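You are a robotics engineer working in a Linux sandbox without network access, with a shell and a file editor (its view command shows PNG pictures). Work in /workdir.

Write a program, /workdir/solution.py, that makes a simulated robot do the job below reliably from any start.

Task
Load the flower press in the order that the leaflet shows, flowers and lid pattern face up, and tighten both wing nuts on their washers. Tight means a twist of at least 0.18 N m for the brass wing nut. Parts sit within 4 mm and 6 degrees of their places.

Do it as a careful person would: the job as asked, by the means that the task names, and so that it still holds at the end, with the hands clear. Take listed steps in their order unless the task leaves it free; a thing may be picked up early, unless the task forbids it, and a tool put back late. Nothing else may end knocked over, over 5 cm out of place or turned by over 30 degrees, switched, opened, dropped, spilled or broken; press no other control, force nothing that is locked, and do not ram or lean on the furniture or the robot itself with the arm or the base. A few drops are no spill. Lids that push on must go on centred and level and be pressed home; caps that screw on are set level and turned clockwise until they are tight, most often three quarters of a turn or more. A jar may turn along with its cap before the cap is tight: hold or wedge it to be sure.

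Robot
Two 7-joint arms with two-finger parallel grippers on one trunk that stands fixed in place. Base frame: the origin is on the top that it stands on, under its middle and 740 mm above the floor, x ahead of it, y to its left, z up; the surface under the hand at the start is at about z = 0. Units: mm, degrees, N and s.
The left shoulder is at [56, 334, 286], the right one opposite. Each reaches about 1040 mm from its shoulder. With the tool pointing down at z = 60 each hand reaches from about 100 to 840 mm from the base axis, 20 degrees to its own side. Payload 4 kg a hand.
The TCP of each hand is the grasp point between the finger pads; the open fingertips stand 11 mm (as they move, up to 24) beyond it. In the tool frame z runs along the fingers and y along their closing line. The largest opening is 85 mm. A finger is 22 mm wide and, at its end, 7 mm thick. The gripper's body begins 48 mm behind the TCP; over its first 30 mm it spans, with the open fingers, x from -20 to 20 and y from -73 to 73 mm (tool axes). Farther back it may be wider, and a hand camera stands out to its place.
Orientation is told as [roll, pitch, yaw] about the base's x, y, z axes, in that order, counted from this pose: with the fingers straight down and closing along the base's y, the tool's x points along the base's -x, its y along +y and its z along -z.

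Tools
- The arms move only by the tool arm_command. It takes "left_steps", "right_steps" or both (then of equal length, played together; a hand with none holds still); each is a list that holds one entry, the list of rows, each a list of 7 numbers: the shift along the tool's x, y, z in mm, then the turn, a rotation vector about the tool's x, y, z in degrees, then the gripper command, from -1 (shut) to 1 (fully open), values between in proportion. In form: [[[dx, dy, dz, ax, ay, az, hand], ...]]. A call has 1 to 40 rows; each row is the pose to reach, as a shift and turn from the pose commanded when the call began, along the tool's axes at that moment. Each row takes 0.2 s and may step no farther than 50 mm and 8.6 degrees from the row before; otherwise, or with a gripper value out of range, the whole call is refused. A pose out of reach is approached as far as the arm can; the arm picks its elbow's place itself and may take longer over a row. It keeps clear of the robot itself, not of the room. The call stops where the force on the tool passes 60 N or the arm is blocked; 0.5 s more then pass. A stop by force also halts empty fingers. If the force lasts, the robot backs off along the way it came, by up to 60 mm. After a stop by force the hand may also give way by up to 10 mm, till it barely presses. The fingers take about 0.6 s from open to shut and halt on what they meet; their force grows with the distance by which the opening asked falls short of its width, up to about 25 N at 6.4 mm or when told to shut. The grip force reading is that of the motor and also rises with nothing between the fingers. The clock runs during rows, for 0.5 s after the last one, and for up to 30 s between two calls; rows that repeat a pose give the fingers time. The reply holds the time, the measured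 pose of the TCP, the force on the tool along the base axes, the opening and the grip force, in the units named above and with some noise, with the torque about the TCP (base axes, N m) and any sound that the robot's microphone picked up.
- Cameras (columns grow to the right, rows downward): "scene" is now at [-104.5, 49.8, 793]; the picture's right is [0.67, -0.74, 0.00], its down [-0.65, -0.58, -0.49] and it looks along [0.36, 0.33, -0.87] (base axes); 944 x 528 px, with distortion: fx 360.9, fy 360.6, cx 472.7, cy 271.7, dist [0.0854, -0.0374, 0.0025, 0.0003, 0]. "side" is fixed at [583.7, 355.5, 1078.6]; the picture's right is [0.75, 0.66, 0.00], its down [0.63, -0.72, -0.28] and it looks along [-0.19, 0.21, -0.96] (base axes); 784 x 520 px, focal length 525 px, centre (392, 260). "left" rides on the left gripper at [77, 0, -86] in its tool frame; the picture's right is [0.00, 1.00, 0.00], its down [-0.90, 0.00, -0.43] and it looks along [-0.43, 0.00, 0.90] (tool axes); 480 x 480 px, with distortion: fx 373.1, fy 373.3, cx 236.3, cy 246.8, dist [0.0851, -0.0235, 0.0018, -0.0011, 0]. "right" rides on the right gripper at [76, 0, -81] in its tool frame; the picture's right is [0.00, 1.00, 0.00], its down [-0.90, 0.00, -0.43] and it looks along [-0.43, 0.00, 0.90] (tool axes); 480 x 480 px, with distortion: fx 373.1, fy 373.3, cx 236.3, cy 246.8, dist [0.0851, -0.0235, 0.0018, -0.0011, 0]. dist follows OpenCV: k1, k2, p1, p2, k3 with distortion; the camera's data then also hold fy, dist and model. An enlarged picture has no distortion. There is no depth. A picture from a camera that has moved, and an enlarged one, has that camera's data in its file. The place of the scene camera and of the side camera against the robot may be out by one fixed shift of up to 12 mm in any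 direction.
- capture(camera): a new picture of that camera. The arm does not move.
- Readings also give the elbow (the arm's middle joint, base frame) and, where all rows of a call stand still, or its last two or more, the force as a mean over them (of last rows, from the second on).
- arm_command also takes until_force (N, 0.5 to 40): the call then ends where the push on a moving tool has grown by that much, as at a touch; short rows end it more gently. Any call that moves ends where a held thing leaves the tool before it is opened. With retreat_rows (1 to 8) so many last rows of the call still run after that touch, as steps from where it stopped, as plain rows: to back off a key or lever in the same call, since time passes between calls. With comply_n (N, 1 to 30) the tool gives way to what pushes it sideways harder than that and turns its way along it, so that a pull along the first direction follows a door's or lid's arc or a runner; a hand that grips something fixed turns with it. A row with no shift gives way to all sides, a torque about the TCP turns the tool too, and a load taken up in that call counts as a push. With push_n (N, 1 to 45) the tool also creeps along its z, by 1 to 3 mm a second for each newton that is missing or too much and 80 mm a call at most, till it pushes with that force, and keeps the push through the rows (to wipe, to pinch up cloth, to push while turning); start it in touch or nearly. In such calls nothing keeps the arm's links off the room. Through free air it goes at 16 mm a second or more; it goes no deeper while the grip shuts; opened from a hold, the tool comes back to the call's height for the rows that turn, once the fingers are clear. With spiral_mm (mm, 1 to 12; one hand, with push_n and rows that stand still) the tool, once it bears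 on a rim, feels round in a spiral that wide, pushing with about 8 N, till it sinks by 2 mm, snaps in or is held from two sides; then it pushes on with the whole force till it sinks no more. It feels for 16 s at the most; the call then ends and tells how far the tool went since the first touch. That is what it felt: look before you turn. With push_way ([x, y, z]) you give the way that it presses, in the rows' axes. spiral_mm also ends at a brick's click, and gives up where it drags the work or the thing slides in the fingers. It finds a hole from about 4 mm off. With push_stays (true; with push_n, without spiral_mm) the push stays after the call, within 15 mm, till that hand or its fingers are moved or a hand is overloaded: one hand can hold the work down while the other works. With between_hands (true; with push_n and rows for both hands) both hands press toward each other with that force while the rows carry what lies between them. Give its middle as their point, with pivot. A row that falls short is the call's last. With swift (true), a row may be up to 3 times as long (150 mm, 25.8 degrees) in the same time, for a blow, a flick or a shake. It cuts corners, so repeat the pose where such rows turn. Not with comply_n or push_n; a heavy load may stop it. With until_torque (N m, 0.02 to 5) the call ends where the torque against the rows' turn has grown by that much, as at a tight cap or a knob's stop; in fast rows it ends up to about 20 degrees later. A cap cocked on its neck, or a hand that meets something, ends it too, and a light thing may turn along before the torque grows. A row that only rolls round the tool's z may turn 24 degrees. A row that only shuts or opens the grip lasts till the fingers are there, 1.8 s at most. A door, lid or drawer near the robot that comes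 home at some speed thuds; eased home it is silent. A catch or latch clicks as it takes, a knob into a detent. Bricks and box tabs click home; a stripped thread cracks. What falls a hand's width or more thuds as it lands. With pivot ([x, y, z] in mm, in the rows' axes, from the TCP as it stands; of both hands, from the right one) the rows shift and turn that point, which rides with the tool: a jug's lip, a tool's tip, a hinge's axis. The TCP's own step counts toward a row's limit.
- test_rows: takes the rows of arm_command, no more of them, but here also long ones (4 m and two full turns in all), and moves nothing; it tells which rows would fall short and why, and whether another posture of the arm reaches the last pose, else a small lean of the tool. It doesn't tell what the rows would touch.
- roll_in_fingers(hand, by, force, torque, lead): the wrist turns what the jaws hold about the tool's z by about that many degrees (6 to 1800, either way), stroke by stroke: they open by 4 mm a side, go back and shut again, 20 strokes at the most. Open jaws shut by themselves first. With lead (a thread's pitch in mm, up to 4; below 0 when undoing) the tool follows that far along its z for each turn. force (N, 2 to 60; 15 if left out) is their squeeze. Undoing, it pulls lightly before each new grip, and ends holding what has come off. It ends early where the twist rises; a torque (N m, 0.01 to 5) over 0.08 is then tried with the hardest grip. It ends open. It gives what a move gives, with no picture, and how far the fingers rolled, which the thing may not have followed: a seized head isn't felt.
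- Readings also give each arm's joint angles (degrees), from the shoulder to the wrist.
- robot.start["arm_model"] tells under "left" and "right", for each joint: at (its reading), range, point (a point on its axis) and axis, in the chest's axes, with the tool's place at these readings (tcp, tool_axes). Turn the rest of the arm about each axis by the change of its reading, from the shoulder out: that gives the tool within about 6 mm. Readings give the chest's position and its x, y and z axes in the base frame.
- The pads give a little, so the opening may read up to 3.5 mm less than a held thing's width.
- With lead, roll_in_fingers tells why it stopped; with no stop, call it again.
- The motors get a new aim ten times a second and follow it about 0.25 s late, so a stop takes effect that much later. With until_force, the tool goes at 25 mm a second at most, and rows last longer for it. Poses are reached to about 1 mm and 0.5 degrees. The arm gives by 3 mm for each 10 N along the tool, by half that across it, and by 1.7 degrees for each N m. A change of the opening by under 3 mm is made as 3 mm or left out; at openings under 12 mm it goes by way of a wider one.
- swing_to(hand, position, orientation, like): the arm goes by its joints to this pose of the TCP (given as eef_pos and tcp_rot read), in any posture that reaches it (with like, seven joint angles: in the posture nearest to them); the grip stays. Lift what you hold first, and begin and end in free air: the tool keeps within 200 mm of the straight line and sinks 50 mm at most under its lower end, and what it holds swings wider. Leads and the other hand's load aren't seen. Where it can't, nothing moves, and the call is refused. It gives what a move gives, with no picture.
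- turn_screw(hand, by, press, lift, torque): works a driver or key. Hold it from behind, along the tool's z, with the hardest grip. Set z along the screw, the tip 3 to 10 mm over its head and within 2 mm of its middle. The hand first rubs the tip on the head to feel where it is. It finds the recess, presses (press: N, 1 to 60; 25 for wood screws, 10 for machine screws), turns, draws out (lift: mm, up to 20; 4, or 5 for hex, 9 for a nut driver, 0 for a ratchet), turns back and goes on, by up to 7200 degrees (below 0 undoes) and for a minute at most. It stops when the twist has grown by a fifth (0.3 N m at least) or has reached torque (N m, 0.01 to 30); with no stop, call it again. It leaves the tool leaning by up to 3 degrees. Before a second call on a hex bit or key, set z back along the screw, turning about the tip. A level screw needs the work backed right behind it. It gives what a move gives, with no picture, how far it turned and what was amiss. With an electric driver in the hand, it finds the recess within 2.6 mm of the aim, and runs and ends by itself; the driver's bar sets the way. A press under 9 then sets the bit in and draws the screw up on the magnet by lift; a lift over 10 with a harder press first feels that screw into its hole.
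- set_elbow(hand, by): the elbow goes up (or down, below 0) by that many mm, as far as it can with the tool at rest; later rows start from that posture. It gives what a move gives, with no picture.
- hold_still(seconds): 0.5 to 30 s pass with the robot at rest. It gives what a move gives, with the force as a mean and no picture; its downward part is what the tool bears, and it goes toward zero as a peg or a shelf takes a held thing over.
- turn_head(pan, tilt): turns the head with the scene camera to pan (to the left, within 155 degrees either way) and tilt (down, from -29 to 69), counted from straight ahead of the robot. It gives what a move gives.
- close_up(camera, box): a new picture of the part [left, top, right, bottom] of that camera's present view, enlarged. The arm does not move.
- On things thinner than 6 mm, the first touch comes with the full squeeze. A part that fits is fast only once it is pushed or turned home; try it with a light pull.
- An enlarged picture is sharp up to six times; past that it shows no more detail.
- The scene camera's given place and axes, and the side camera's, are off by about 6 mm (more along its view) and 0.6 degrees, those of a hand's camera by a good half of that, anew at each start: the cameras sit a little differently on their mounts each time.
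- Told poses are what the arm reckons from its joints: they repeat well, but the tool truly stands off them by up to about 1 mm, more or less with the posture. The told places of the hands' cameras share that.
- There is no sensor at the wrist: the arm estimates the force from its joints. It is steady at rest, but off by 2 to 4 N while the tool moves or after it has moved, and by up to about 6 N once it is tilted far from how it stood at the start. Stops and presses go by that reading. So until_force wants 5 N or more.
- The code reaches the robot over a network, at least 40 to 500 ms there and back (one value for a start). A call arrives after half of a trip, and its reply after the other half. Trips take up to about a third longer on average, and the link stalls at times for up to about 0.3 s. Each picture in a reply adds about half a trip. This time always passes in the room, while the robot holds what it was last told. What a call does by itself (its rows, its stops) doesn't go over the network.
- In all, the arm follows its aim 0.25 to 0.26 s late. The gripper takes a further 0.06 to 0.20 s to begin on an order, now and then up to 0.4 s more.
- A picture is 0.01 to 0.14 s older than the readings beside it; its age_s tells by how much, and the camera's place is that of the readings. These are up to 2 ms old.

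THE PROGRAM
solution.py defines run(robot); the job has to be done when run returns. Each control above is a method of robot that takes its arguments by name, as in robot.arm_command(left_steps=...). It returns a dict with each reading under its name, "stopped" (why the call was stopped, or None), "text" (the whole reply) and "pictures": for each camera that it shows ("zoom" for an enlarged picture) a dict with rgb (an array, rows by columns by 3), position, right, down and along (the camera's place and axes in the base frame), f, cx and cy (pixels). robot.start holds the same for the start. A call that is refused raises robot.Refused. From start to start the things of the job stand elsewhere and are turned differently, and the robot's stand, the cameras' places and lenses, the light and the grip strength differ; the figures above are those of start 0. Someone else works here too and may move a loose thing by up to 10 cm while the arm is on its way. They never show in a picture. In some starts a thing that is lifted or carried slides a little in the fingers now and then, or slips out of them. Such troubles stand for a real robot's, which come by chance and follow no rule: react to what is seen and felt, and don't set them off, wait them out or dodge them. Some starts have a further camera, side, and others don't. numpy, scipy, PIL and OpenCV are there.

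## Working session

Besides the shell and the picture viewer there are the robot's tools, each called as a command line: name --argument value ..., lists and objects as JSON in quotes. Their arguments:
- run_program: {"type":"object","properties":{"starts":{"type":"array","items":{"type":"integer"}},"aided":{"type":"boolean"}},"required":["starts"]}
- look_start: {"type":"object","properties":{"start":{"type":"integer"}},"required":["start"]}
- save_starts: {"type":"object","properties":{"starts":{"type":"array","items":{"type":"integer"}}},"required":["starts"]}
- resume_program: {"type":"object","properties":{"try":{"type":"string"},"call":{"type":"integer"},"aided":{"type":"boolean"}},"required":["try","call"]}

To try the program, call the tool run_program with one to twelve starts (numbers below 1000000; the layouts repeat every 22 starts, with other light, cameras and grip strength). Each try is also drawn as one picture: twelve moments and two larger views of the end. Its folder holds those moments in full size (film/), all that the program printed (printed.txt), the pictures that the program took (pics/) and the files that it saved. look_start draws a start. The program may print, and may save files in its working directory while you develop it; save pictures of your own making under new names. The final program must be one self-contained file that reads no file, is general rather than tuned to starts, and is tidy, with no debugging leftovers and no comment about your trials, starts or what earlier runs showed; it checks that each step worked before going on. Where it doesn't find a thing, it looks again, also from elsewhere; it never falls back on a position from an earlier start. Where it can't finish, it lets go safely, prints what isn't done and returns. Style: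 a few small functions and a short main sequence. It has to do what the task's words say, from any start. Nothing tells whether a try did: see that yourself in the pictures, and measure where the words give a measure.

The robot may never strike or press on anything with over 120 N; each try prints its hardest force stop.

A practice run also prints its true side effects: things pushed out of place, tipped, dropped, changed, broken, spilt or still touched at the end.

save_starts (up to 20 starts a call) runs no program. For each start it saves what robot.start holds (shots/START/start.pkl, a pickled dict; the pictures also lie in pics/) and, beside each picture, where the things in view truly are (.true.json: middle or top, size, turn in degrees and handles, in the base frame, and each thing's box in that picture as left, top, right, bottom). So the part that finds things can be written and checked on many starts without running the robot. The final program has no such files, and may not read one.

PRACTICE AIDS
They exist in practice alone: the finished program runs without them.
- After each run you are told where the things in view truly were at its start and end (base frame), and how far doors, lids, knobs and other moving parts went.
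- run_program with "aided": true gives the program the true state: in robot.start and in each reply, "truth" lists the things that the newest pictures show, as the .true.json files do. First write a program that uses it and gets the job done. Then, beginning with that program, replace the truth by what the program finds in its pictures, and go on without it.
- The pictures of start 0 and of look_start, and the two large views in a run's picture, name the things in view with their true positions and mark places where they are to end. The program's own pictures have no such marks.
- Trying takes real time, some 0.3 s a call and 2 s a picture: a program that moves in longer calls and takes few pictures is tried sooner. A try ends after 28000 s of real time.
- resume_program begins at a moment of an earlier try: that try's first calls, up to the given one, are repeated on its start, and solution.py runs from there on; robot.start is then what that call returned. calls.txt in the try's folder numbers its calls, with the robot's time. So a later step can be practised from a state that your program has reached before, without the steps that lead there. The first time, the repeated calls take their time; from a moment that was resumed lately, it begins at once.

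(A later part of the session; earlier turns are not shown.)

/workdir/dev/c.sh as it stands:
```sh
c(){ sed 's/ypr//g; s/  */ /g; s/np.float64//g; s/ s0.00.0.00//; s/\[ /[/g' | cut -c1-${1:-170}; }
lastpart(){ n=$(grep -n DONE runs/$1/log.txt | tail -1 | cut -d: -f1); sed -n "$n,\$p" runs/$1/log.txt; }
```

```bash
cd /workdir && python dev/final.py && cp solution.py old/final_run051.py && rm -rf old/src_run051 && cp -r src old/src_run051; . dev/c.sh; grep -v "  firm\| lid " runs/050_start44/log.txt | c 200 | head -30; grep "  firm" runs/050_start44/log.txt | awk '{for(i=1;i<=NF;i++) if($i ~ /\]$/){printf "%s:%s ", $2, $(i+1); break}}' | cut -c400-; echo; sed -n '/^# Tightening/,$p' solution.py; md5sum solution.py
```

```text
undefined set() unused {'__matmul__', '__add__', '__init__'}
unused attrs set()
1592 lines, longest 130 over 130: 0
top [420.96 601.79 52.6 ] [109.23 0. 0. ] s0.99/1.00
top [421.11 601.95 52.6 ] [109.24 0. 0. ] s0.99/1.00
NUT ON? [397.22 670.34 55.82] [75.04 0.11 0.61] s0.95/1.00 [0.17 -0.53 -2.18]
nut [395.82 671.22 56.25] [-105.04 -0.04 -0.2 ] s0.95/1.00
over [395.82 671.22 56.25] [-105.04 -0.04 -0.2 ] s0.95/1.00
IDLE [0.31 0.11 0.24 0.32 0.29 0.28 0.21 0.2 0.17 0.18 0.23 0.39]
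top [418.56 602.05 52.6 ] [108.02 0. 0. ] s1.00/1.00
NUT ON? [396.2 671.12 54.82] [14.19 0.29 0.42] s0.95/1.00 [0.22 -0.35 -3.18]
nut [396.23 671.19 54.92] [14.14 0.15 0.48] s0.95/1.00
GAP 0.05 tip 0.98
AGAIN on the tight nut
top [418.39 602.02 52.6 ] [108.05 0. 0. ] s1.00/1.00
NUT ON? [395.97 671.01 54.97] [14.16 0.26 0.42] s0.94/1.00 [0.21 -0.42 -3.03]
nut [393.16 669.5 55.18] [14.3 -0.01 -0.25] s0.94/1.00
over [393.16 669.5 55.18] [14.3 -0.01 -0.25] s0.94/1.00
IDLE [0.47 0.26 0.23 0.29 0.29 0.33 0.29 0.25 0.31 0.32 0.28 0.22]
top [417.76 600.88 52.6 ] [107.33 0. 0. ] s1.00/1.00
NUT ON? [396.24 670.06 55.05] [173.67 -0.37 -0.27] s0.96/1.00 [0.23 -0.5 -2.95]
nut [396.18 670.11 54.93] [173.68 -0.4 -0.3 ] s0.96/1.00
GAP 0.04 tip 0.98
0:0.3 10:0.6 20:0.54 30:0.55 40:0.53 50:0.71 60:0.67 70:0.85 0:0.28 0:0.3 0:0.31 0:0.28 0:0.29 10:0.64 20:0.92 30:0.88 

# Tightening

PUSH, TIGHT, LEAST_TIGHT = 40.0, 0.35, 0.24
BOLT_TIP = Shape([ring(2)], pitch=0.3)


def on_wings(nut, turned=0.0, depth=-1.5, lean=(0, 0, 0)):
    """The tool's pose with the wings between the fingertips, which are aimed this far under the top of the hub."""
    hub = Pose(nut.place + UP * (HUB_HEIGHT - depth), turn(lean) @ attitude(nut.yaw - turned))
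    return hub @ Pose([0, 0, -finger_length(4)])


def reach_over(bench, end):
    """Measure the nut on a bolt from close by, and bring the open fingers round it with half a turn to go."""
    hand, nut = bench.hand, nut_on(bench, end)
    expect(nut, 'there is no nut on the bolt')
    flip = max((0, 180), key=lambda flip: min(hand.ease(on_wings(nut, flip + turned)) for turned in range(0, 181, 15)))
    nut = nut.turned(UP * flip)
    hand.grip(SPAN + 11)
    hand.travel(on_wings(nut) + UP * 45)
    _, nut = nut_near(bench, nut)
    expect(nut.tilt < 8, 'the nut does not stand on the bolt')
    nut = Pose(nut.place, spin(nut.yaw))
    hand.sink(on_wings(nut))
    return nut


def shut_on_wings(hand):
    hand.grip(0)
    expect(2 < hand.gap < 6, 'the fingers have not shut on the wings')


def let_go_of_wings(hand, nut, turned):
    """Take the weight off before opening, and open wide before rising."""
    hand.move(on_wings(nut, turned, 1), step=6)
    hand.grip(SPAN + 11)


def swing_back(hand, nut):
    """Go back by half a turn with the fingers open; tell the nut's pose one stroke further down."""
    nut, turned = nut + UP * -PITCH / 2, wrap(nut.yaw - angles_of(hand.aim.axes)[0] - 90) + 90
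    hand.play([on_wings(nut, angle) for angle in (*np.linspace(turned, 0, 9), 0)])
    return nut


def free_stroke(hand, nut):
    """Half a turn of a nut that runs freely, under a light push that keeps the press still."""
    shut_on_wings(hand)
    hand.play([on_wings(nut, turned, 5.5) for turned in (0, *np.linspace(0, 180, 9), 180)])
    let_go_of_wings(hand, nut, 180)


def follow_press(bench, end, nut):
    """Look past the fingers at the lid, to see how far the press has turned along with the nut; tell its yaw."""
    view, lid = bench.hand.look(), Pose(UP)
    pivot = Pose(nut.place, bench.press.axes).lifted_to(bench.press.place[2] + bench.top)
    for angle in (0, -3, -6, -10, -14, -19):
        if lid.support < 0.9:
            fit = refine([view], LID, pivot.turned(UP * angle) @ Pose([-end * HOLE, 0, 0]), (1, 1, 0, 0, 0, 2), 2.5, 0.8)
            lid = max(lid, fit, key=lambda pose: pose.support)
    if lid.support > 0.78:
        bench.press = lid + UP * -bench.top
    return bench.press.yaw


def idle_twists(hand, nut):
    """What the twist reads while the open fingers turn on nothing; this offset differs from posture to posture."""
    twists = []
    for turned in range(10, 121, 10):
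        hand.move(on_wings(nut, turned), step=4)
        twists.append(hand.torque[2])
    swing_back(hand, nut)
    return twists


def net_twist(twists, count):
    """The mean of so many last readings of the twist, less what they were before the nut came down."""
    return np.mean(twists[-count:]) - np.median(twists[:-7])


def firm_stroke(bench, end, nut, twists):
    """Up to half a turn in small steps, noting the twist; tell the twist if the nut has got tight.

    The hand bears down hard and leans towards the far end of the press, so that the table's friction holds it."""
    hand, give, lean = bench.hand, np.zeros(3), bench.press.axes[:, 1] * -3 * end
    yaw = follow_press(bench, end, nut)
    shut_on_wings(hand)
    try:
        for turned in [0] * 5 + list(range(10, 181, 10)):
            give += (hand.force - UP * PUSH) / [3, 3, 4] * (0.3 if turned else 1)
            expect(not hand.move(on_wings(nut, turned, 0, lean) + give, step=4), 'the hand was stopped on the nut')
            twists += [hand.torque[2]] if turned else []
            if net_twist(twists, 4) > TIGHT:
                return net_twist(twists, 4)
            if turned and turned % 20 == 0 and abs(wrap(follow_press(bench, end, nut) - yaw)) > 6:
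                expect(net_twist(twists, 2) > LEAST_TIGHT, 'the press turns along before the nut is tight')
                return net_twist(twists, 2)
        return None
    finally:
        hand.move(on_wings(nut, turned - 10, 0, lean) + give)
        let_go_of_wings(hand, nut, turned - 10)


def gap_under(bench, nut):
    """How far a nut on a bolt stands over its washer, told by where the bolt's tip shows in its hub."""
    close, nut = nut_near(bench, nut)
    hub = close.slid(nut.at(UP * HUB_HEIGHT), BOLT_TOP)
    tip = locate(close, BOLT_TIP, [Pose(hub)], 1.5, 0.1, (0.5, 0.5, 0, 0, 0, 0))
    expect(tip.support > 0.5, 'the bolt does not show in the nut')
    slant = (hub - close.eye)[:2] / (close.eye - hub)[2]
    over_tip = (hub - tip.place)[:2] @ slant / (slant @ slant)
    return BOLT_TOP + over_tip - HUB_HEIGHT - WASHER_THICKNESS - bench.top


def tighten_nut(bench, end):
    """Run a nut down its bolt and tighten it on its washer."""
    hand, nut = bench.hand, reach_over(bench, end)
    seat = bench.press.place[2] + bench.top + WASHER_THICKNESS
    while min(nut.place[2], BOLT_TOP - LEAD_IN) > seat + 1.7 * PITCH:
        free_stroke(hand, nut)
        follow_press(bench, end, nut)
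        nut = swing_back(hand, nut)
    twists = idle_twists(hand, nut)
    for _ in range(7):
        twist = firm_stroke(bench, end, nut, twists)
        if twist:
            nut = nut_on(bench, end)
            expect(nut and gap_under(bench, nut) < 0.3, 'the nut does not sit down on its washer')
            bench.posts[end] = SPAN / 2 + 2, seat + 20
            return print(f'A wing nut is tight at {twist:.2f} N m.')
        nut = swing_back(hand, nut)
    raise Trouble('the nut does not get tight')


# The job

def achieve(bench, step, tries):
    """Try a step until it works, letting go safely whenever it does not; tell whether it has."""
    bench.left_at, bench.misses = None, []
    for _ in range(tries):
        try:
            step()
            return True
        except (Trouble, bench.hand.robot.Refused) as trouble:
            print(f'Trying again: {trouble}.')
            with contextlib.suppress(Trouble, bench.hand.robot.Refused):
                bench.recover()
    return False


def steps_of_job(bench):
    """The name of each step, the step, and how many tries it may have."""
    steps = [('find the press', bench.calibrate, 5)]
    steps += [(f'load layer {k + 1} ({kind})', partial(load_layer, bench, kind), 9) for k, kind in enumerate(LEAFLET_ORDER)]
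    steps += [(f'fit the {name} washer', partial(fit_washer, bench, end), 9) for name, end in ENDS]
    for name, end in ENDS:
        steps += [(f'set on the {name} wing nut', partial(fit_nut, bench, end), 12),
                  (f'tighten the {name} wing nut', partial(tighten_nut, bench, end), 4)]
    return steps


def run(robot):
    side = 'left' if robot.start['pictures']['scene']['along'][1] > 0 else 'right'
    bench = Bench(Hand(robot, side))
    steps = steps_of_job(bench)
    while steps and achieve(bench, *steps[0][1:]):
        steps.pop(0)
    with contextlib.suppress(Trouble, robot.Refused):
        bench.hand.move(bench.hand.aim.lifted_to(max(bench.hand.aim.place[2], 220)))
    print('Not done: ' + '; '.join(step[0] for step in steps) if steps else 'The press is loaded and both wing nuts are tight.')
74230200bd9f870b6f53dbd9f90c803b  solution.py
```

run_program --starts '[56,57,58,61,62,63,64,65,66,67,73,97]'

```text
start 56: the program ran to its end; ended at 1171 s after 866 calls; force stops 0; side effects: none; picture: runs/051_start56/film.png
truly, at the start (base frame, mm): flower press base middle [412.0, 608.0, 33.0], turned -82.0 degrees; corrugated card layer middle [637.0, 659.0, 14.0], turned 180.0 degrees; blue daisy blotter middle [216.0, 500.0, 14.0], turned 180.0 degrees; corrugated card layer middle [217.0, 583.0, 14.0], turned 180.0 degrees; cream fern blotter middle [637.0, 576.0, 14.0], turned 180.0 degrees; corrugated card layer middle [636.0, 493.0, 14.0], turned 180.0 degrees; pink viola blotter middle [217.0, 666.0, 14.0], turned 180.0 degrees; corrugated card layer middle [216.0, 417.0, 14.0], turned 180.0 degrees; wooden press lid middle [636.0, 410.0, 17.0], turned 180.0 degrees; steel washer middle [453.0, 395.0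, 16.0], turned -178.0 degrees; steel washer middle [403.0, 393.0, 16.0], turned -178.0 degrees; brass wing nut middle [357.0, 458.0, 6.0], turned 0.0 degrees; brass wing nut middle [442.0, 466.0, 6.0], turned -162.0 degrees; flower press leaflet middle [356.0, 212.0, 133.0], turned 177.0 degrees; white tray middle [580.0, -35.0, 12.0], turned 0.0 degrees; pressing block middle [290.0, -200.0, 18.0], turned 20.0 degrees
truly, at the end (base frame, mm): flower press base middle [410.0, 609.0, 33.0], turned -87.0 degrees; corrugated card layer middle [410.0, 610.0, 25.0], turned -87.0 degrees; blue daisy blotter middle [411.0, 609.0, 22.0], turned -87.0 degrees; corrugated card layer middle [410.0, 609.0, 33.0], turned -87.0 degrees; cream fern blotter middle [410.0, 609.0, 29.0], turned 93.0 degrees; corrugated card layer middle [410.0, 609.0, 18.0], turned -87.0 degrees; pink viola blotter middle [411.0, 610.0, 37.0], turned -87.0 degrees; corrugated card layer middle [411.0, 610.0, 41.0], turned -87.0 degrees; wooden press lid middle [411.0, 610.0, 48.0], turned -87.0 degrees; steel washer middle [406.0, 682.0, 54.0], turned 176.0 degrees; steel washer middle [414.0, 536.0, 54.0], turned 178.0 degrees; brass wing nut middle [406.0, 682.0, 64.0], turned -156.0 degrees; brass wing nut middle [414.0, 536.0, 64.0], turned -132.0 degrees; flower press leaflet middle [356.0, 212.0, 133.0], turned 177.0 degrees; ribbed drying rack middle [217.0, 541.0, 6.0], turned 180.0 degrees; hardware block middle [428.0, 394.0, 8.0], turned -178.0 degrees
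truly, parts that move: pink mailer left inner wall turns from 90 (shut) to 0 (open) degrees: 0 at the start, 0 to 0 on the way, 0 at the end
A wing nut is tight at 0.35 N m.
A wing nut is tight at 0.39 N m.
The press is loaded and both wing nuts are tight.

start 57: the program ran to its end; ended at 1027 s after 789 calls; force stops 0; side effects: none; picture: runs/051_start57/film.png
truly, at the start (base frame, mm): flower press base middle [403.0, 606.0, 33.0], turned 44.0 degrees; corrugated card layer middle [632.0, 664.0, 14.0], turned -174.0 degrees; blue daisy blotter middle [173.0, 513.0, 14.0], turned -177.0 degrees; corrugated card layer middle [168.0, 595.0, 14.0], turned -177.0 degrees; cream fern blotter middle [641.0, 581.0, 14.0], turned -174.0 degrees; corrugated card layer middle [649.0, 499.0, 14.0], turned -174.0 degrees; pink viola blotter middle [163.0, 678.0, 14.0], turned -177.0 degrees; corrugated card layer middle [178.0, 430.0, 14.0], turned -177.0 degrees; wooden press lid middle [658.0, 416.0, 17.0], turned -174.0 degrees; steel washer middle [466.0, 397.0, 16.0], turned -176.0 degrees; steel washer middle [416.0, 393.0, 16.0], turned -176.0 degrees; brass wing nut middle [476.0, 491.0, 6.0], turned -55.0 degrees; brass wing nut middle [518.0, 559.0, 6.0], turned 90.0 degrees; flower press leaflet middle [401.0, 232.0, 133.0], turned -178.0 degrees; hardware block middle [441.0, 395.0, 8.0], turned -176.0 degrees; white tray middle [580.0, -35.0, 12.0], turned 0.0 degrees
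truly, at the end (base frame, mm): flower press base middle [403.0, 604.0, 33.0], turned 36.0 degrees; corrugated card layer middle [404.0, 604.0, 25.0], turned -144.0 degrees; blue daisy blotter middle [404.0, 604.0, 22.0], turned -144.0 degrees; corrugated card layer middle [405.0, 604.0, 33.0], turned -143.0 degrees; cream fern blotter middle [404.0, 604.0, 29.0], turned -144.0 degrees; corrugated card layer middle [404.0, 604.0, 18.0], turned -144.0 degrees; pink viola blotter middle [404.0, 604.0, 37.0], turned 36.0 degrees; corrugated card layer middle [404.0, 604.0, 41.0], turned -144.0 degrees; wooden press lid middle [404.0, 603.0, 48.0], turned -144.0 degrees; steel washer middle [462.0, 648.0, 54.0], turned 180.0 degrees; steel washer middle [345.0, 561.0, 54.0], turned 177.0 degrees; brass wing nut middle [462.0, 647.0, 64.0], turned -144.0 degrees; brass wing nut middle [344.0, 561.0, 64.0], turned -168.0 degrees; flower press leaflet middle [401.0, 232.0, 133.0], turned -178.0 degrees; hardware block middle [441.0, 395.0, 8.0], turned -176.0 degrees; ribbed drying rack middle [645.0, 540.0, 6.0], turned -174.0 degrees
truly, parts that move: pink mailer left inner wall turns from 90 (shut) to 0 (open) degrees: 0 at the start, 0 to 0 on the way, 0 at the end
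A wing nut is tight at 0.41 N m.
A wing nut is tight at 0.36 N m.
The press is loaded and both wing nuts are tight.

start 58: the program ran to its end; ended at 1099 s after 842 calls; force stops 0; side effects: none; picture: runs/051_start58/film.png
truly, at the start (base frame, mm): flower press base middle [423.0, 484.0, 33.0], turned -179.0 degrees; corrugated card layer middle [618.0, 652.0, 14.0], turned -180.0 degrees; blue daisy blotter middle [224.0, 488.0, 14.0], turned 176.0 degrees; corrugated card layer middle [230.0, 571.0, 14.0], turned 176.0 degrees; cream fern blotter middle [618.0, 569.0, 14.0], turned -180.0 degrees; corrugated card layer middle [618.0, 486.0, 14.0], turned -180.0 degrees; pink viola blotter middle [237.0, 654.0, 14.0], turned 176.0 degrees; corrugated card layer middle [218.0, 405.0, 14.0], turned 176.0 degrees; wooden press lid middle [619.0, 403.0, 17.0], turned -180.0 degrees; steel washer middle [445.0, 402.0, 16.0], turned -180.0 degrees; steel washer middle [395.0, 402.0, 16.0], turned -180.0 degrees; brass wing nut middle [488.0, 594.0, 6.0], turned 0.0 degrees; brass wing nut middle [401.0, 596.0, 6.0], turned 95.0 degrees; ribbed drying rack middle [618.0, 528.0, 6.0], turned -180.0 degrees; flower press leaflet middle [361.0, 210.0, 133.0], turned -168.0 degrees; hardware block middle [420.0, 402.0, 8.0], turned -180.0 degrees
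truly, at the end (base frame, mm): flower press base middle [423.0, 485.0, 33.0], turned -179.0 degrees; corrugated card layer middle [423.0, 485.0, 25.0], turned -179.0 degrees; blue daisy blotter middle [422.0, 485.0, 22.0], turned -179.0 degrees; corrugated card layer middle [423.0, 485.0, 33.0], turned -180.0 degrees; cream fern blotter middle [423.0, 485.0, 29.0], turned -180.0 degrees; corrugated card layer middle [423.0, 485.0, 18.0], turned -179.0 degrees; pink viola blotter middle [423.0, 484.0, 37.0], turned -179.0 degrees; corrugated card layer middle [423.0, 485.0, 41.0], turned -179.0 degrees; wooden press lid middle [424.0, 484.0, 48.0], turned -180.0 degrees; steel washer middle [495.0, 486.0, 54.0], turned 177.0 degrees; steel washer middle [350.0, 484.0, 54.0], turned 178.0 degrees; brass wing nut middle [350.0, 484.0, 64.0], turned -134.0 degrees; brass wing nut middle [496.0, 486.0, 64.0], turned -163.0 degrees; hardware block middle [420.0, 402.0, 8.0], turned -180.0 degrees; flower press leaflet middle [361.0, 210.0, 133.0], turned -168.0 degrees; ribbed drying rack middle [618.0, 528.0, 6.0], turned -180.0 degrees
truly, parts that move: pink mailer left inner wall turns from 90 (shut) to 0 (open) degrees: 0 at the start, 0 to 0 on the way, 0 at the end
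A wing nut is tight at 0.35 N m.
A wing nut is tight at 0.42 N m.
The press is loaded and both wing nuts are tight.

start 61: the program ran to its end; ended at 1314 s after 869 calls; force stops 0; side effects: none; picture: runs/051_start61/film.png
truly, at the start (base frame, mm): flower press base middle [445.0, 499.0, 33.0], turned -158.0 degrees; corrugated card layer middle [649.0, 657.0, 14.0], turned -177.0 degrees; blue daisy blotter middle [195.0, 502.0, 14.0], turned -177.0 degrees; corrugated card layer middle [191.0, 585.0, 14.0], turned -177.0 degrees; cream fern blotter middle [654.0, 574.0, 14.0], turned -177.0 degrees; corrugated card layer middle [659.0, 491.0, 14.0], turned -177.0 degrees; pink viola blotter middle [187.0, 668.0, 14.0], turned -177.0 degrees; corrugated card layer middle [198.0, 419.0, 14.0], turned -177.0 degrees; wooden press lid middle [663.0, 408.0, 17.0], turned -177.0 degrees; steel washer middle [445.0, 402.0, 16.0], turned -180.0 degrees; steel washer middle [395.0, 402.0, 16.0], turned -180.0 degrees; brass wing nut middle [449.0, 594.0, 6.0], turned 101.0 degrees; brass wing nut middle [507.0, 628.0, 6.0], turned -73.0 degrees; flower press leaflet middle [458.0, 246.0, 133.0], turned -177.0 degrees; white tray middle [580.0, -35.0, 12.0], turned 0.0 degrees; ribbed drying rack middle [193.0, 543.0, 6.0], turned -177.0 degrees
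truly, at the end (base frame, mm): flower press base middle [444.0, 499.0, 33.0], turned -158.0 degrees; corrugated card layer middle [444.0, 498.0, 25.0], turned -158.0 degrees; blue daisy blotter middle [444.0, 499.0, 22.0], turned -159.0 degrees; corrugated card layer middle [443.0, 499.0, 33.0], turned 22.0 degrees; cream fern blotter middle [444.0, 499.0, 29.0], turned -158.0 degrees; corrugated card layer middle [444.0, 499.0, 18.0], turned -158.0 degrees; pink viola blotter middle [444.0, 498.0, 37.0], turned 22.0 degrees; corrugated card layer middle [444.0, 498.0, 41.0], turned -158.0 degrees; wooden press lid middle [443.0, 498.0, 48.0], turned -159.0 degrees; steel washer middle [512.0, 525.0, 54.0], turned 176.0 degrees; steel washer middle [376.0, 471.0, 54.0], turned 178.0 degrees; brass wing nut middle [377.0, 472.0, 64.0], turned -146.0 degrees; brass wing nut middle [512.0, 526.0, 64.0], turned -140.0 degrees; hardware block middle [420.0, 402.0, 8.0], turned -180.0 degrees; flower press leaflet middle [458.0, 246.0, 133.0], turned -177.0 degrees; ribbed drying rack middle [656.0, 532.0, 6.0], turned -177.0 degrees
truly, parts that move: pink mailer left inner wall turns from 90 (shut) to 0 (open) degrees: 0 at the start, 0 to 0 on the way, 0 at the end
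A wing nut is tight at 0.40 N m.
A wing nut is tight at 0.37 N m.
The press is loaded and both wing nuts are tight.

start 62: the program ran to its end; ended at 1074 s after 399 calls; force stops 0; side effects: none; picture: runs/051_start62/film.png
truly, at the start (base frame, mm): flower press base middle [420.0, 508.0, 33.0], turned 180.0 degrees; corrugated card layer middle [633.0, 672.0, 14.0], turned -175.0 degrees; blue daisy blotter middle [215.0, 493.0, 14.0], turned 179.0 degrees; corrugated card layer middle [216.0, 576.0, 14.0], turned 179.0 degrees; cream fern blotter middle [639.0, 590.0, 14.0], turned -175.0 degrees; corrugated card layer middle [646.0, 507.0, 14.0], turned -175.0 degrees; pink viola blotter middle [218.0, 659.0, 14.0], turned 179.0 degrees; corrugated card layer middle [213.0, 410.0, 14.0], turned 179.0 degrees; wooden press lid middle [653.0, 424.0, 17.0], turned -175.0 degrees; steel washer middle [454.0, 379.0, 16.0], turned 178.0 degrees; steel washer middle [404.0, 381.0, 16.0], turned 178.0 degrees; brass wing nut middle [473.0, 447.0, 6.0], turned 149.0 degrees; brass wing nut middle [471.0, 595.0, 6.0], turned -68.0 degrees; flower press leaflet middle [457.0, 209.0, 133.0], turned 173.0 degrees; white tray middle [580.0, -35.0, 12.0], turned 0.0 degrees; ribbed drying rack middle [643.0, 548.0, 6.0], turned -175.0 degrees
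truly, at the end (base frame, mm): flower press base middle [420.0, 507.0, 33.0], turned -180.0 degrees; corrugated card layer middle [421.0, 520.0, 50.0], turned -179.0 degrees; blue daisy blotter middle [421.0, 507.0, 22.0], turned -180.0 degrees; corrugated card layer middle [214.0, 583.0, 14.0], turned -180.0 degrees; cream fern blotter middle [639.0, 590.0, 14.0], turned -175.0 degrees; corrugated card layer middle [420.0, 507.0, 18.0], turned -180.0 degrees; pink viola blotter middle [218.0, 659.0, 14.0], turned 179.0 degrees; corrugated card layer middle [213.0, 410.0, 14.0], turned 179.0 degrees; wooden press lid middle [653.0, 424.0, 17.0], turned -175.0 degrees; steel washer middle [454.0, 379.0, 16.0], turned 178.0 degrees; steel washer middle [404.0, 381.0, 16.0], turned 178.0 degrees; brass wing nut middle [473.0, 447.0, 6.0], turned 149.0 degrees; brass wing nut middle [471.0, 595.0, 6.0], turned -68.0 degrees; flower press leaflet middle [457.0, 209.0, 133.0], turned 173.0 degrees; hardware block middle [429.0, 380.0, 8.0], turned 178.0 degrees; ribbed drying rack middle [215.0, 535.0, 6.0], turned 179.0 degrees
truly, parts that move: pink mailer left inner wall turns from 90 (shut) to 0 (open) degrees: 0 at the start, 0 to 0 on the way, 0 at the end
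Trying again: the part has slipped out of the fingers.
Trying again: the arm does not get there.
Trying again: the arm does not get there.
Trying again: the arm does not get there.
Trying again: the arm does not get there.
Trying again: the arm does not get there.
Trying again: the arm does not get there.
Trying again: the arm does not get there.
Trying again: the arm does not get there.
Not done: load layer 3 (card); load layer 4 (fern); load layer 5 (card); load layer 6 (viola); load layer 7 (card); load layer 8 (lid); fit the first washer; fit the second washer; set on the first wing nut; tighten the first wing nut; set on the second wing nut; tighten the second wing nut

start 63: the program ran to its end; ended at 1334 s after 962 calls; force stops 0; side effects: none; picture: runs/051_start63/film.png
truly, at the start (base frame, mm): flower press base middle [422.0, 491.0, 33.0], turned 167.0 degrees; corrugated card layer middle [642.0, 655.0, 14.0], turned 177.0 degrees; blue daisy blotter middle [199.0, 494.0, 14.0], turned -172.0 degrees; corrugated card layer middle [187.0, 576.0, 14.0], turned -172.0 degrees; cream fern blotter middle [637.0, 572.0, 14.0], turned 177.0 degrees; corrugated card layer middle [633.0, 489.0, 14.0], turned 177.0 degrees; pink viola blotter middle [176.0, 659.0, 14.0], turned -172.0 degrees; corrugated card layer middle [210.0, 412.0, 14.0], turned -172.0 degrees; wooden press lid middle [628.0, 406.0, 17.0], turned 177.0 degrees; steel washer middle [445.0, 402.0, 16.0], turned -180.0 degrees; steel washer middle [395.0, 402.0, 16.0], turned -180.0 degrees; brass wing nut middle [371.0, 636.0, 6.0], turned 81.0 degrees; brass wing nut middle [416.0, 571.0, 6.0], turned 5.0 degrees; flower press leaflet middle [400.0, 217.0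, 133.0], turned 173.0 degrees; hardware block middle [420.0, 402.0, 8.0], turned -180.0 degrees; ribbed drying rack middle [193.0, 535.0, 6.0], turned -172.0 degrees
truly, at the end (base frame, mm): flower press base middle [423.0, 490.0, 33.0], turned 163.0 degrees; corrugated card layer middle [424.0, 488.0, 25.0], turned -17.0 degrees; blue daisy blotter middle [424.0, 490.0, 22.0], turned 164.0 degrees; corrugated card layer middle [424.0, 489.0, 33.0], turned 164.0 degrees; cream fern blotter middle [424.0, 489.0, 29.0], turned -17.0 degrees; corrugated card layer middle [423.0, 490.0, 18.0], turned -16.0 degrees; pink viola blotter middle [424.0, 489.0, 37.0], turned 163.0 degrees; corrugated card layer middle [424.0, 489.0, 41.0], turned 164.0 degrees; wooden press lid middle [423.0, 490.0, 48.0], turned 163.0 degrees; steel washer middle [493.0, 470.0, 54.0], turned 175.0 degrees; steel washer middle [353.0, 510.0, 54.0], turned 176.0 degrees; brass wing nut middle [353.0, 510.0, 64.0], turned -170.0 degrees; brass wing nut middle [493.0, 469.0, 64.0], turned -139.0 degrees; hardware block middle [420.0, 402.0, 8.0], turned -180.0 degrees; flower press leaflet middle [400.0, 217.0, 133.0], turned 173.0 degrees; ribbed drying rack middle [635.0, 531.0, 6.0], turned 177.0 degrees
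truly, parts that move: pink mailer left inner wall turns from 90 (shut) to 0 (open) degrees: 0 at the start, 0 to 0 on the way, 0 at the end; pink mailer left wall top turns from 90 (shut) to 0 (open) degrees: 0 at the start, 0 to 0 on the way, 0 at the end
Trying again: the part has slipped out of the fingers.
Trying again: the part has slipped out of the fingers.
A wing nut is tight at 0.37 N m.
Trying again: the part has slipped out of the fingers.
A wing nut is tight at 0.46 N m.
The press is loaded and both wing nuts are tight.

start 64: the program ran to its end; ended at 1092 s after 825 calls; force stops 0; side effects: none; picture: runs/051_start64/film.png
truly, at the start (base frame, mm): flower press base middle [430.0, 541.0, 33.0], turned -60.0 degrees; corrugated card layer middle [654.0, 613.0, 14.0], turned 175.0 degrees; blue daisy blotter middle [202.0, 479.0, 14.0], turned -177.0 degrees; corrugated card layer middle [199.0, 562.0, 14.0], turned -177.0 degrees; cream fern blotter middle [647.0, 530.0, 14.0], turned 175.0 degrees; corrugated card layer middle [641.0, 448.0, 14.0], turned 175.0 degrees; pink viola blotter middle [195.0, 645.0, 14.0], turned -177.0 degrees; corrugated card layer middle [206.0, 396.0, 14.0], turned -177.0 degrees; wooden press lid middle [634.0, 365.0, 17.0], turned 175.0 degrees; steel washer middle [441.0, 381.0, 16.0], turned -179.0 degrees; steel washer middle [391.0, 380.0, 16.0], turned -179.0 degrees; brass wing nut middle [401.0, 673.0, 6.0], turned -141.0 degrees; brass wing nut middle [531.0, 617.0, 6.0], turned -96.0 degrees; flower press leaflet middle [540.0, 216.0, 133.0], turned -180.0 degrees; hardware block middle [416.0, 380.0, 8.0], turned -179.0 degrees; white tray middle [580.0, -35.0, 12.0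], turned 0.0 degrees
truly, at the end (base frame, mm): flower press base middle [429.0, 541.0, 33.0], turned -62.0 degrees; corrugated card layer middle [429.0, 542.0, 25.0], turned -62.0 degrees; blue daisy blotter middle [429.0, 541.0, 22.0], turned -62.0 degrees; corrugated card layer middle [429.0, 541.0, 41.0], turned 118.0 degrees; cream fern blotter middle [428.0, 542.0, 29.0], turned 118.0 degrees; corrugated card layer middle [429.0, 541.0, 18.0], turned -62.0 degrees; pink viola blotter middle [428.0, 541.0, 37.0], turned 118.0 degrees; corrugated card layer middle [429.0, 542.0, 33.0], turned 118.0 degrees; wooden press lid middle [429.0, 542.0, 48.0], turned -62.0 degrees; steel washer middle [395.0, 606.0, 54.0], turned 180.0 degrees; steel washer middle [463.0, 477.0, 54.0], turned 178.0 degrees; brass wing nut middle [463.0, 477.0, 64.0], turned -146.0 degrees; brass wing nut middle [395.0, 606.0, 64.0], turned -151.0 degrees; hardware block middle [416.0, 380.0, 8.0], turned -179.0 degrees; ribbed drying rack middle [201.0, 521.0, 6.0], turned -177.0 degrees; flower press leaflet middle [540.0, 216.0, 133.0], turned -180.0 degrees
truly, parts that move: pink mailer left inner wall turns from 90 (shut) to 0 (open) degrees: 0 at the start, 0 to 0 on the way, 0 at the end; pink mailer left wall top turns from 90 (shut) to 0 (open) degrees: 0 at the start, 0 to 0 on the way, 0 at the end
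A wing nut is tight at 0.38 N m.
A wing nut is tight at 0.40 N m.
The press is loaded and both wing nuts are tight.

start 65: the program ran to its end; ended at 1292 s after 789 calls; force stops 0; side effects: none; picture: runs/051_start65/film.png
truly, at the start (base frame, mm): flower press base middle [417.0, 620.0, 33.0], turned 15.0 degrees; corrugated card layer middle [635.0, 677.0, 14.0], turned 179.0 degrees; blue daisy blotter middle [196.0, 493.0, 14.0], turned -178.0 degrees; corrugated card layer middle [192.0, 576.0, 14.0], turned -178.0 degrees; cream fern blotter middle [634.0, 594.0, 14.0], turned 179.0 degrees; corrugated card layer middle [634.0, 511.0, 14.0], turned 179.0 degrees; pink viola blotter middle [189.0, 659.0, 14.0], turned -178.0 degrees; corrugated card layer middle [199.0, 410.0, 14.0], turned -178.0 degrees; wooden press lid middle [633.0, 428.0, 17.0], turned 179.0 degrees; steel washer middle [439.0, 389.0, 16.0], turned 174.0 degrees; steel washer middle [390.0, 394.0, 16.0], turned 174.0 degrees; brass wing nut middle [492.0, 515.0, 6.0], turned -116.0 degrees; brass wing nut middle [341.0, 541.0, 6.0], turned -160.0 degrees; flower press leaflet middle [456.0, 219.0, 133.0], turned 173.0 degrees; white tray middle [580.0, -35.0, 12.0], turned 0.0 degrees; pressing block middle [290.0, -200.0, 18.0], turned 20.0 degrees
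truly, at the end (base frame, mm): flower press base middle [417.0, 617.0, 33.0], turned 14.0 degrees; corrugated card layer middle [416.0, 617.0, 25.0], turned -167.0 degrees; blue daisy blotter middle [416.0, 617.0, 22.0], turned -166.0 degrees; corrugated card layer middle [416.0, 616.0, 33.0], turned -166.0 degrees; cream fern blotter middle [416.0, 616.0, 29.0], turned -167.0 degrees; corrugated card layer middle [417.0, 617.0, 18.0], turned -166.0 degrees; pink viola blotter middle [416.0, 617.0, 37.0], turned 13.0 degrees; corrugated card layer middle [417.0, 616.0, 41.0], turned -167.0 degrees; wooden press lid middle [416.0, 617.0, 48.0], turned -167.0 degrees; steel washer middle [488.0, 634.0, 54.0], turned 172.0 degrees; steel washer middle [346.0, 599.0, 54.0], turned 171.0 degrees; brass wing nut middle [488.0, 634.0, 64.0], turned -146.0 degrees; brass wing nut middle [346.0, 600.0, 64.0], turned -132.0 degrees; flower press leaflet middle [456.0, 219.0, 133.0], turned 173.0 degrees; hardware block middle [414.0, 392.0, 8.0], turned 174.0 degrees; ribbed drying rack middle [634.0, 552.0, 6.0], turned 179.0 degrees
truly, parts that move: pink mailer left inner wall turns from 90 (shut) to 0 (open) degrees: 0 at the start, 0 to 0 on the way, 0 at the end
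Trying again: the part has slipped out of the fingers.
A wing nut is tight at 0.37 N m.
A wing nut is tight at 0.41 N m.
The press is loaded and both wing nuts are tight.

start 66: the program ran to its end; ended at 1245 s after 905 calls; force stops 0; side effects: none; picture: runs/051_start66/film.png
truly, at the start (base frame, mm): flower press base middle [422.0, 599.0, 33.0], turned 111.0 degrees; corrugated card layer middle [643.0, 649.0, 14.0], turned -176.0 degrees; blue daisy blotter middle [178.0, 503.0, 14.0], turned 175.0 degrees; corrugated card layer middle [185.0, 586.0, 14.0], turned 175.0 degrees; cream fern blotter middle [648.0, 566.0, 14.0], turned -176.0 degrees; corrugated card layer middle [653.0, 483.0, 14.0], turned -176.0 degrees; pink viola blotter middle [192.0, 669.0, 14.0], turned 175.0 degrees; corrugated card layer middle [172.0, 421.0, 14.0], turned 175.0 degrees; wooden press lid middle [658.0, 401.0, 17.0], turned -176.0 degrees; steel washer middle [457.0, 403.0, 16.0], turned 170.0 degrees; steel washer middle [408.0, 411.0, 16.0], turned 170.0 degrees; brass wing nut middle [350.0, 379.0, 6.0], turned -67.0 degrees; brass wing nut middle [342.0, 650.0, 6.0], turned 93.0 degrees; flower press leaflet middle [451.0, 210.0, 133.0], turned 173.0 degrees; white tray middle [580.0, -35.0, 12.0], turned 0.0 degrees; pressing block middle [290.0, -200.0, 18.0], turned 20.0 degrees
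truly, at the end (base frame, mm): flower press base middle [420.0, 599.0, 33.0], turned 108.0 degrees; corrugated card layer middle [420.0, 600.0, 25.0], turned 108.0 degrees; blue daisy blotter middle [419.0, 599.0, 22.0], turned -72.0 degrees; corrugated card layer middle [419.0, 599.0, 41.0], turned -72.0 degrees; cream fern blotter middle [419.0, 599.0, 29.0], turned -72.0 degrees; corrugated card layer middle [420.0, 599.0, 18.0], turned 108.0 degrees; pink viola blotter middle [419.0, 600.0, 37.0], turned -72.0 degrees; corrugated card layer middle [420.0, 599.0, 33.0], turned -72.0 degrees; wooden press lid middle [420.0, 599.0, 48.0], turned -71.0 degrees; steel washer middle [397.0, 668.0, 54.0], turned 167.0 degrees; steel washer middle [443.0, 530.0, 54.0], turned 166.0 degrees; brass wing nut middle [397.0, 669.0, 64.0], turned -175.0 degrees; brass wing nut middle [442.0, 530.0, 64.0], turned -159.0 degrees; flower press leaflet middle [451.0, 210.0, 133.0], turned 173.0 degrees; hardware block middle [433.0, 410.0, 8.0], turned 168.0 degrees; ribbed drying rack middle [182.0, 545.0, 6.0], turned 175.0 degrees
truly, parts that move: pink mailer left inner wall turns from 90 (shut) to 0 (open) degrees: 0 at the start, 0 to 0 on the way, 0 at the end
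Trying again: the part has slipped out of the fingers.
A wing nut is tight at 0.37 N m.
Trying again: the part has slipped out of the fingers.
A wing nut is tight at 0.36 N m.
The press is loaded and both wing nuts are tight.

start 67: the program ran to its end; ended at 1055 s after 793 calls; force stops 0; side effects: none; picture: runs/051_start67/film.png
truly, at the start (base frame, mm): flower press base middle [451.0, 607.0, 33.0], turned -128.0 degrees; corrugated card layer middle [638.0, 655.0, 14.0], turned -177.0 degrees; blue daisy blotter middle [216.0, 499.0, 14.0], turned 178.0 degrees; corrugated card layer middle [219.0, 582.0, 14.0], turned 178.0 degrees; cream fern blotter middle [641.0, 572.0, 14.0], turned -177.0 degrees; corrugated card layer middle [645.0, 489.0, 14.0], turned -177.0 degrees; pink viola blotter middle [221.0, 665.0, 14.0], turned 178.0 degrees; corrugated card layer middle [213.0, 416.0, 14.0], turned 178.0 degrees; wooden press lid middle [649.0, 406.0, 17.0], turned -177.0 degrees; steel washer middle [456.0, 409.0, 16.0], turned -174.0 degrees; steel washer middle [406.0, 403.0, 16.0], turned -174.0 degrees; brass wing nut middle [341.0, 537.0, 6.0], turned -7.0 degrees; brass wing nut middle [408.0, 474.0, 6.0], turned 55.0 degrees; flower press leaflet middle [447.0, 242.0, 133.0], turned -177.0 degrees; white tray middle [580.0, -35.0, 12.0], turned 0.0 degrees; pressing block middle [290.0, -200.0, 18.0], turned 20.0 degrees
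truly, at the end (base frame, mm): flower press base middle [443.0, 612.0, 33.0], turned -133.0 degrees; corrugated card layer middle [442.0, 612.0, 25.0], turned -133.0 degrees; blue daisy blotter middle [443.0, 612.0, 22.0], turned -133.0 degrees; corrugated card layer middle [443.0, 612.0, 33.0], turned -133.0 degrees; cream fern blotter middle [443.0, 611.0, 29.0], turned -133.0 degrees; corrugated card layer middle [443.0, 612.0, 18.0], turned -133.0 degrees; pink viola blotter middle [442.0, 611.0, 37.0], turned 47.0 degrees; corrugated card layer middle [443.0, 611.0, 41.0], turned -133.0 degrees; wooden press lid middle [442.0, 612.0, 48.0], turned -133.0 degrees; steel washer middle [394.0, 558.0, 54.0], turned -180.0 degrees; steel washer middle [492.0, 665.0, 54.0], turned -179.0 degrees; brass wing nut middle [393.0, 558.0, 64.0], turned -133.0 degrees; brass wing nut middle [492.0, 666.0, 64.0], turned -146.0 degrees; flower press leaflet middle [447.0, 242.0, 133.0], turned -177.0 degrees; ribbed drying rack middle [217.0, 541.0, 6.0], turned 178.0 degrees; hardware block middle [431.0, 406.0, 8.0], turned -174.0 degrees
truly, parts that move: pink mailer left inner wall turns from 90 (shut) to 0 (open) degrees: 0 at the start, 0 to 0 on the way, 0 at the end
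A wing nut is tight at 0.36 N m.
A wing nut is tight at 0.36 N m.
The press is loaded and both wing nuts are tight.

start 73: the program ran to its end; ended at 1058 s after 825 calls; force stops 0; side effects: none; picture: runs/051_start73/film.png
truly, at the start (base frame, mm): flower press base middle [422.0, 592.0, 33.0], turned 125.0 degrees; corrugated card layer middle [643.0, 671.0, 14.0], turned 179.0 degrees; blue daisy blotter middle [164.0, 508.0, 14.0], turned 173.0 degrees; corrugated card layer middle [173.0, 591.0, 14.0], turned 173.0 degrees; cream fern blotter middle [642.0, 588.0, 14.0], turned 179.0 degrees; corrugated card layer middle [642.0, 505.0, 14.0], turned 179.0 degrees; pink viola blotter middle [183.0, 673.0, 14.0], turned 173.0 degrees; corrugated card layer middle [154.0, 426.0, 14.0], turned 173.0 degrees; wooden press lid middle [641.0, 422.0, 17.0], turned 179.0 degrees; steel washer middle [445.0, 402.0, 16.0], turned -180.0 degrees; steel washer middle [395.0, 402.0, 16.0], turned -180.0 degrees; brass wing nut middle [402.0, 453.0, 6.0], turned 165.0 degrees; brass wing nut middle [427.0, 713.0, 6.0], turned -13.0 degrees; flower press leaflet middle [404.0, 219.0, 133.0], turned 168.0 degrees; white tray middle [580.0, -35.0, 12.0], turned 0.0 degrees; ribbed drying rack middle [169.0, 549.0, 6.0], turned 173.0 degrees
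truly, at the end (base frame, mm): flower press base middle [421.0, 594.0, 33.0], turned 121.0 degrees; corrugated card layer middle [421.0, 593.0, 25.0], turned 121.0 degrees; blue daisy blotter middle [422.0, 594.0, 22.0], turned 121.0 degrees; corrugated card layer middle [420.0, 594.0, 33.0], turned -59.0 degrees; cream fern blotter middle [421.0, 594.0, 29.0], turned 121.0 degrees; corrugated card layer middle [421.0, 594.0, 18.0], turned 120.0 degrees; pink viola blotter middle [421.0, 593.0, 37.0], turned -59.0 degrees; corrugated card layer middle [421.0, 593.0, 41.0], turned 121.0 degrees; wooden press lid middle [422.0, 594.0, 48.0], turned 121.0 degrees; steel washer middle [384.0, 656.0, 54.0], turned 175.0 degrees; steel washer middle [459.0, 531.0, 54.0], turned 176.0 degrees; brass wing nut middle [384.0, 657.0, 64.0], turned -162.0 degrees; brass wing nut middle [459.0, 531.0, 64.0], turned -114.0 degrees; flower press leaflet middle [404.0, 219.0, 133.0], turned 168.0 degrees; hardware block middle [420.0, 402.0, 8.0], turned 180.0 degrees; white tray middle [580.0, -35.0, 12.0], turned 0.0 degrees
truly, parts that move: pink mailer left inner wall turns from 90 (shut) to 0 (open) degrees: 0 at the start, 0 to 0 on the way, 0 at the end
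A wing nut is tight at 0.39 N m.
A wing nut is tight at 0.40 N m.
The press is loaded and both wing nuts are tight.

start 97: the program ran to its end; ended at 1192 s after 832 calls; force stops 0; side effects: none; picture: runs/051_start97/film.png
truly, at the start (base frame, mm): flower press base middle [585.0, -569.0, 33.0], turned 52.0 degrees; corrugated card layer middle [709.0, -804.0, 14.0], turned 92.0 degrees; blue daisy blotter middle [536.0, -344.0, 14.0], turned 89.0 degrees; corrugated card layer middle [619.0, -345.0, 14.0], turned 89.0 degrees; cream fern blotter middle [626.0, -807.0, 14.0], turned 92.0 degrees; corrugated card layer middle [543.0, -810.0, 14.0], turned 92.0 degrees; pink viola blotter middle [702.0, -346.0, 14.0], turned 89.0 degrees; corrugated card layer middle [453.0, -342.0, 14.0], turned 89.0 degrees; wooden press lid middle [460.0, -813.0, 17.0], turned 92.0 degrees; steel washer middle [452.0, -597.0, 16.0], turned 95.0 degrees; steel washer middle [447.0, -547.0, 16.0], turned 95.0 degrees; brass wing nut middle [456.0, -644.0, 17.0], turned 95.0 degrees; brass wing nut middle [762.0, -382.0, 6.0], turned 18.0 degrees; pink mailer left lid wing middle [452.0, -26.0, 2.0], turned to 0.0 degrees (shut 90.0, open 0.0); mailer leaflet middle [219.0, 74.0, 133.0], turned 90.0 degrees; ribbed drying rack middle [578.0, -344.0, 6.0], turned 89.0 degrees
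truly, at the end (base frame, mm): flower press base middle [584.0, -567.0, 33.0], turned 50.0 degrees; corrugated card layer middle [583.0, -568.0, 18.0], turned -130.0 degrees; blue daisy blotter middle [584.0, -567.0, 22.0], turned 50.0 degrees; corrugated card layer middle [584.0, -568.0, 25.0], turned 50.0 degrees; cream fern blotter middle [584.0, -568.0, 29.0], turned 50.0 degrees; corrugated card layer middle [584.0, -568.0, 41.0], turned 50.0 degrees; pink viola blotter middle [584.0, -568.0, 37.0], turned 50.0 degrees; corrugated card layer middle [584.0, -567.0, 33.0], turned -130.0 degrees; wooden press lid middle [584.0, -568.0, 48.0], turned -130.0 degrees; steel washer middle [537.0, -624.0, 54.0], turned 94.0 degrees; steel washer middle [631.0, -512.0, 54.0], turned 94.0 degrees; brass wing nut middle [537.0, -623.0, 64.0], turned -62.0 degrees; brass wing nut middle [631.0, -511.0, 64.0], turned 115.0 degrees; pink mailer left lid wing middle [452.0, -26.0, 2.0], turned to 0.0 degrees (shut 90.0, open 0.0); mailer leaflet middle [219.0, 74.0, 133.0], turned 90.0 degrees; hardware block middle [450.0, -572.0, 8.0], turned 95.0 degrees
truly, parts that move: pink mailer left lid wing turns from 90 (shut) to 0 (open) degrees: 0 at the start, 0 to 0 on the way, 0 at the end; pink mailer tuck flap turns from 90 (shut) to 0 (open) degrees: -0 at the start, -0 to -0 on the way, -0 at the end; pink mailer left inner wall turns from 90 (shut) to 0 (open) degrees: 0 at the start, 0 to 0 on the way, 0 at the end
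A wing nut is tight at 0.38 N m.
A wing nut is tight at 0.38 N m.
The press is loaded and both wing nuts are tight.
```

```bash
cd /workdir && md5sum solution.py old/final_run051.py && ls runs | grep 051 && ls runs/051_start62 && wc -l runs/051_start62/calls.txt && cat runs/051_start62/printed.txt | tail -20
```

```text
74230200bd9f870b6f53dbd9f90c803b  solution.py
74230200bd9f870b6f53dbd9f90c803b  old/final_run051.py
051_start56
051_start57
051_start58
051_start61
051_start62
051_start63
051_start64
051_start65
051_start66
051_start67
051_start73
051_start97
calls.txt
film
film.png
pics
printed.txt
solution.py
399 runs/051_start62/calls.txt
Trying again: the part has slipped out of the fingers.
Trying again: the arm does not get there.
Trying again: the arm does not get there.
Trying again: the arm does not get there.
Trying again: the arm does not get there.
Trying again: the arm does not get there.
Trying again: the arm does not get there.
Trying again: the arm does not get there.
Trying again: the arm does not get there.
Not done: load layer 3 (card); load layer 4 (fern); load layer 5 (card); load layer 6 (viola); load layer 7 (card); load layer 8 (lid); fit the first washer; fit the second washer; set on the first wing nut; tighten the first wing nut; set on the second wing nut; tighten the second wing nut
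```

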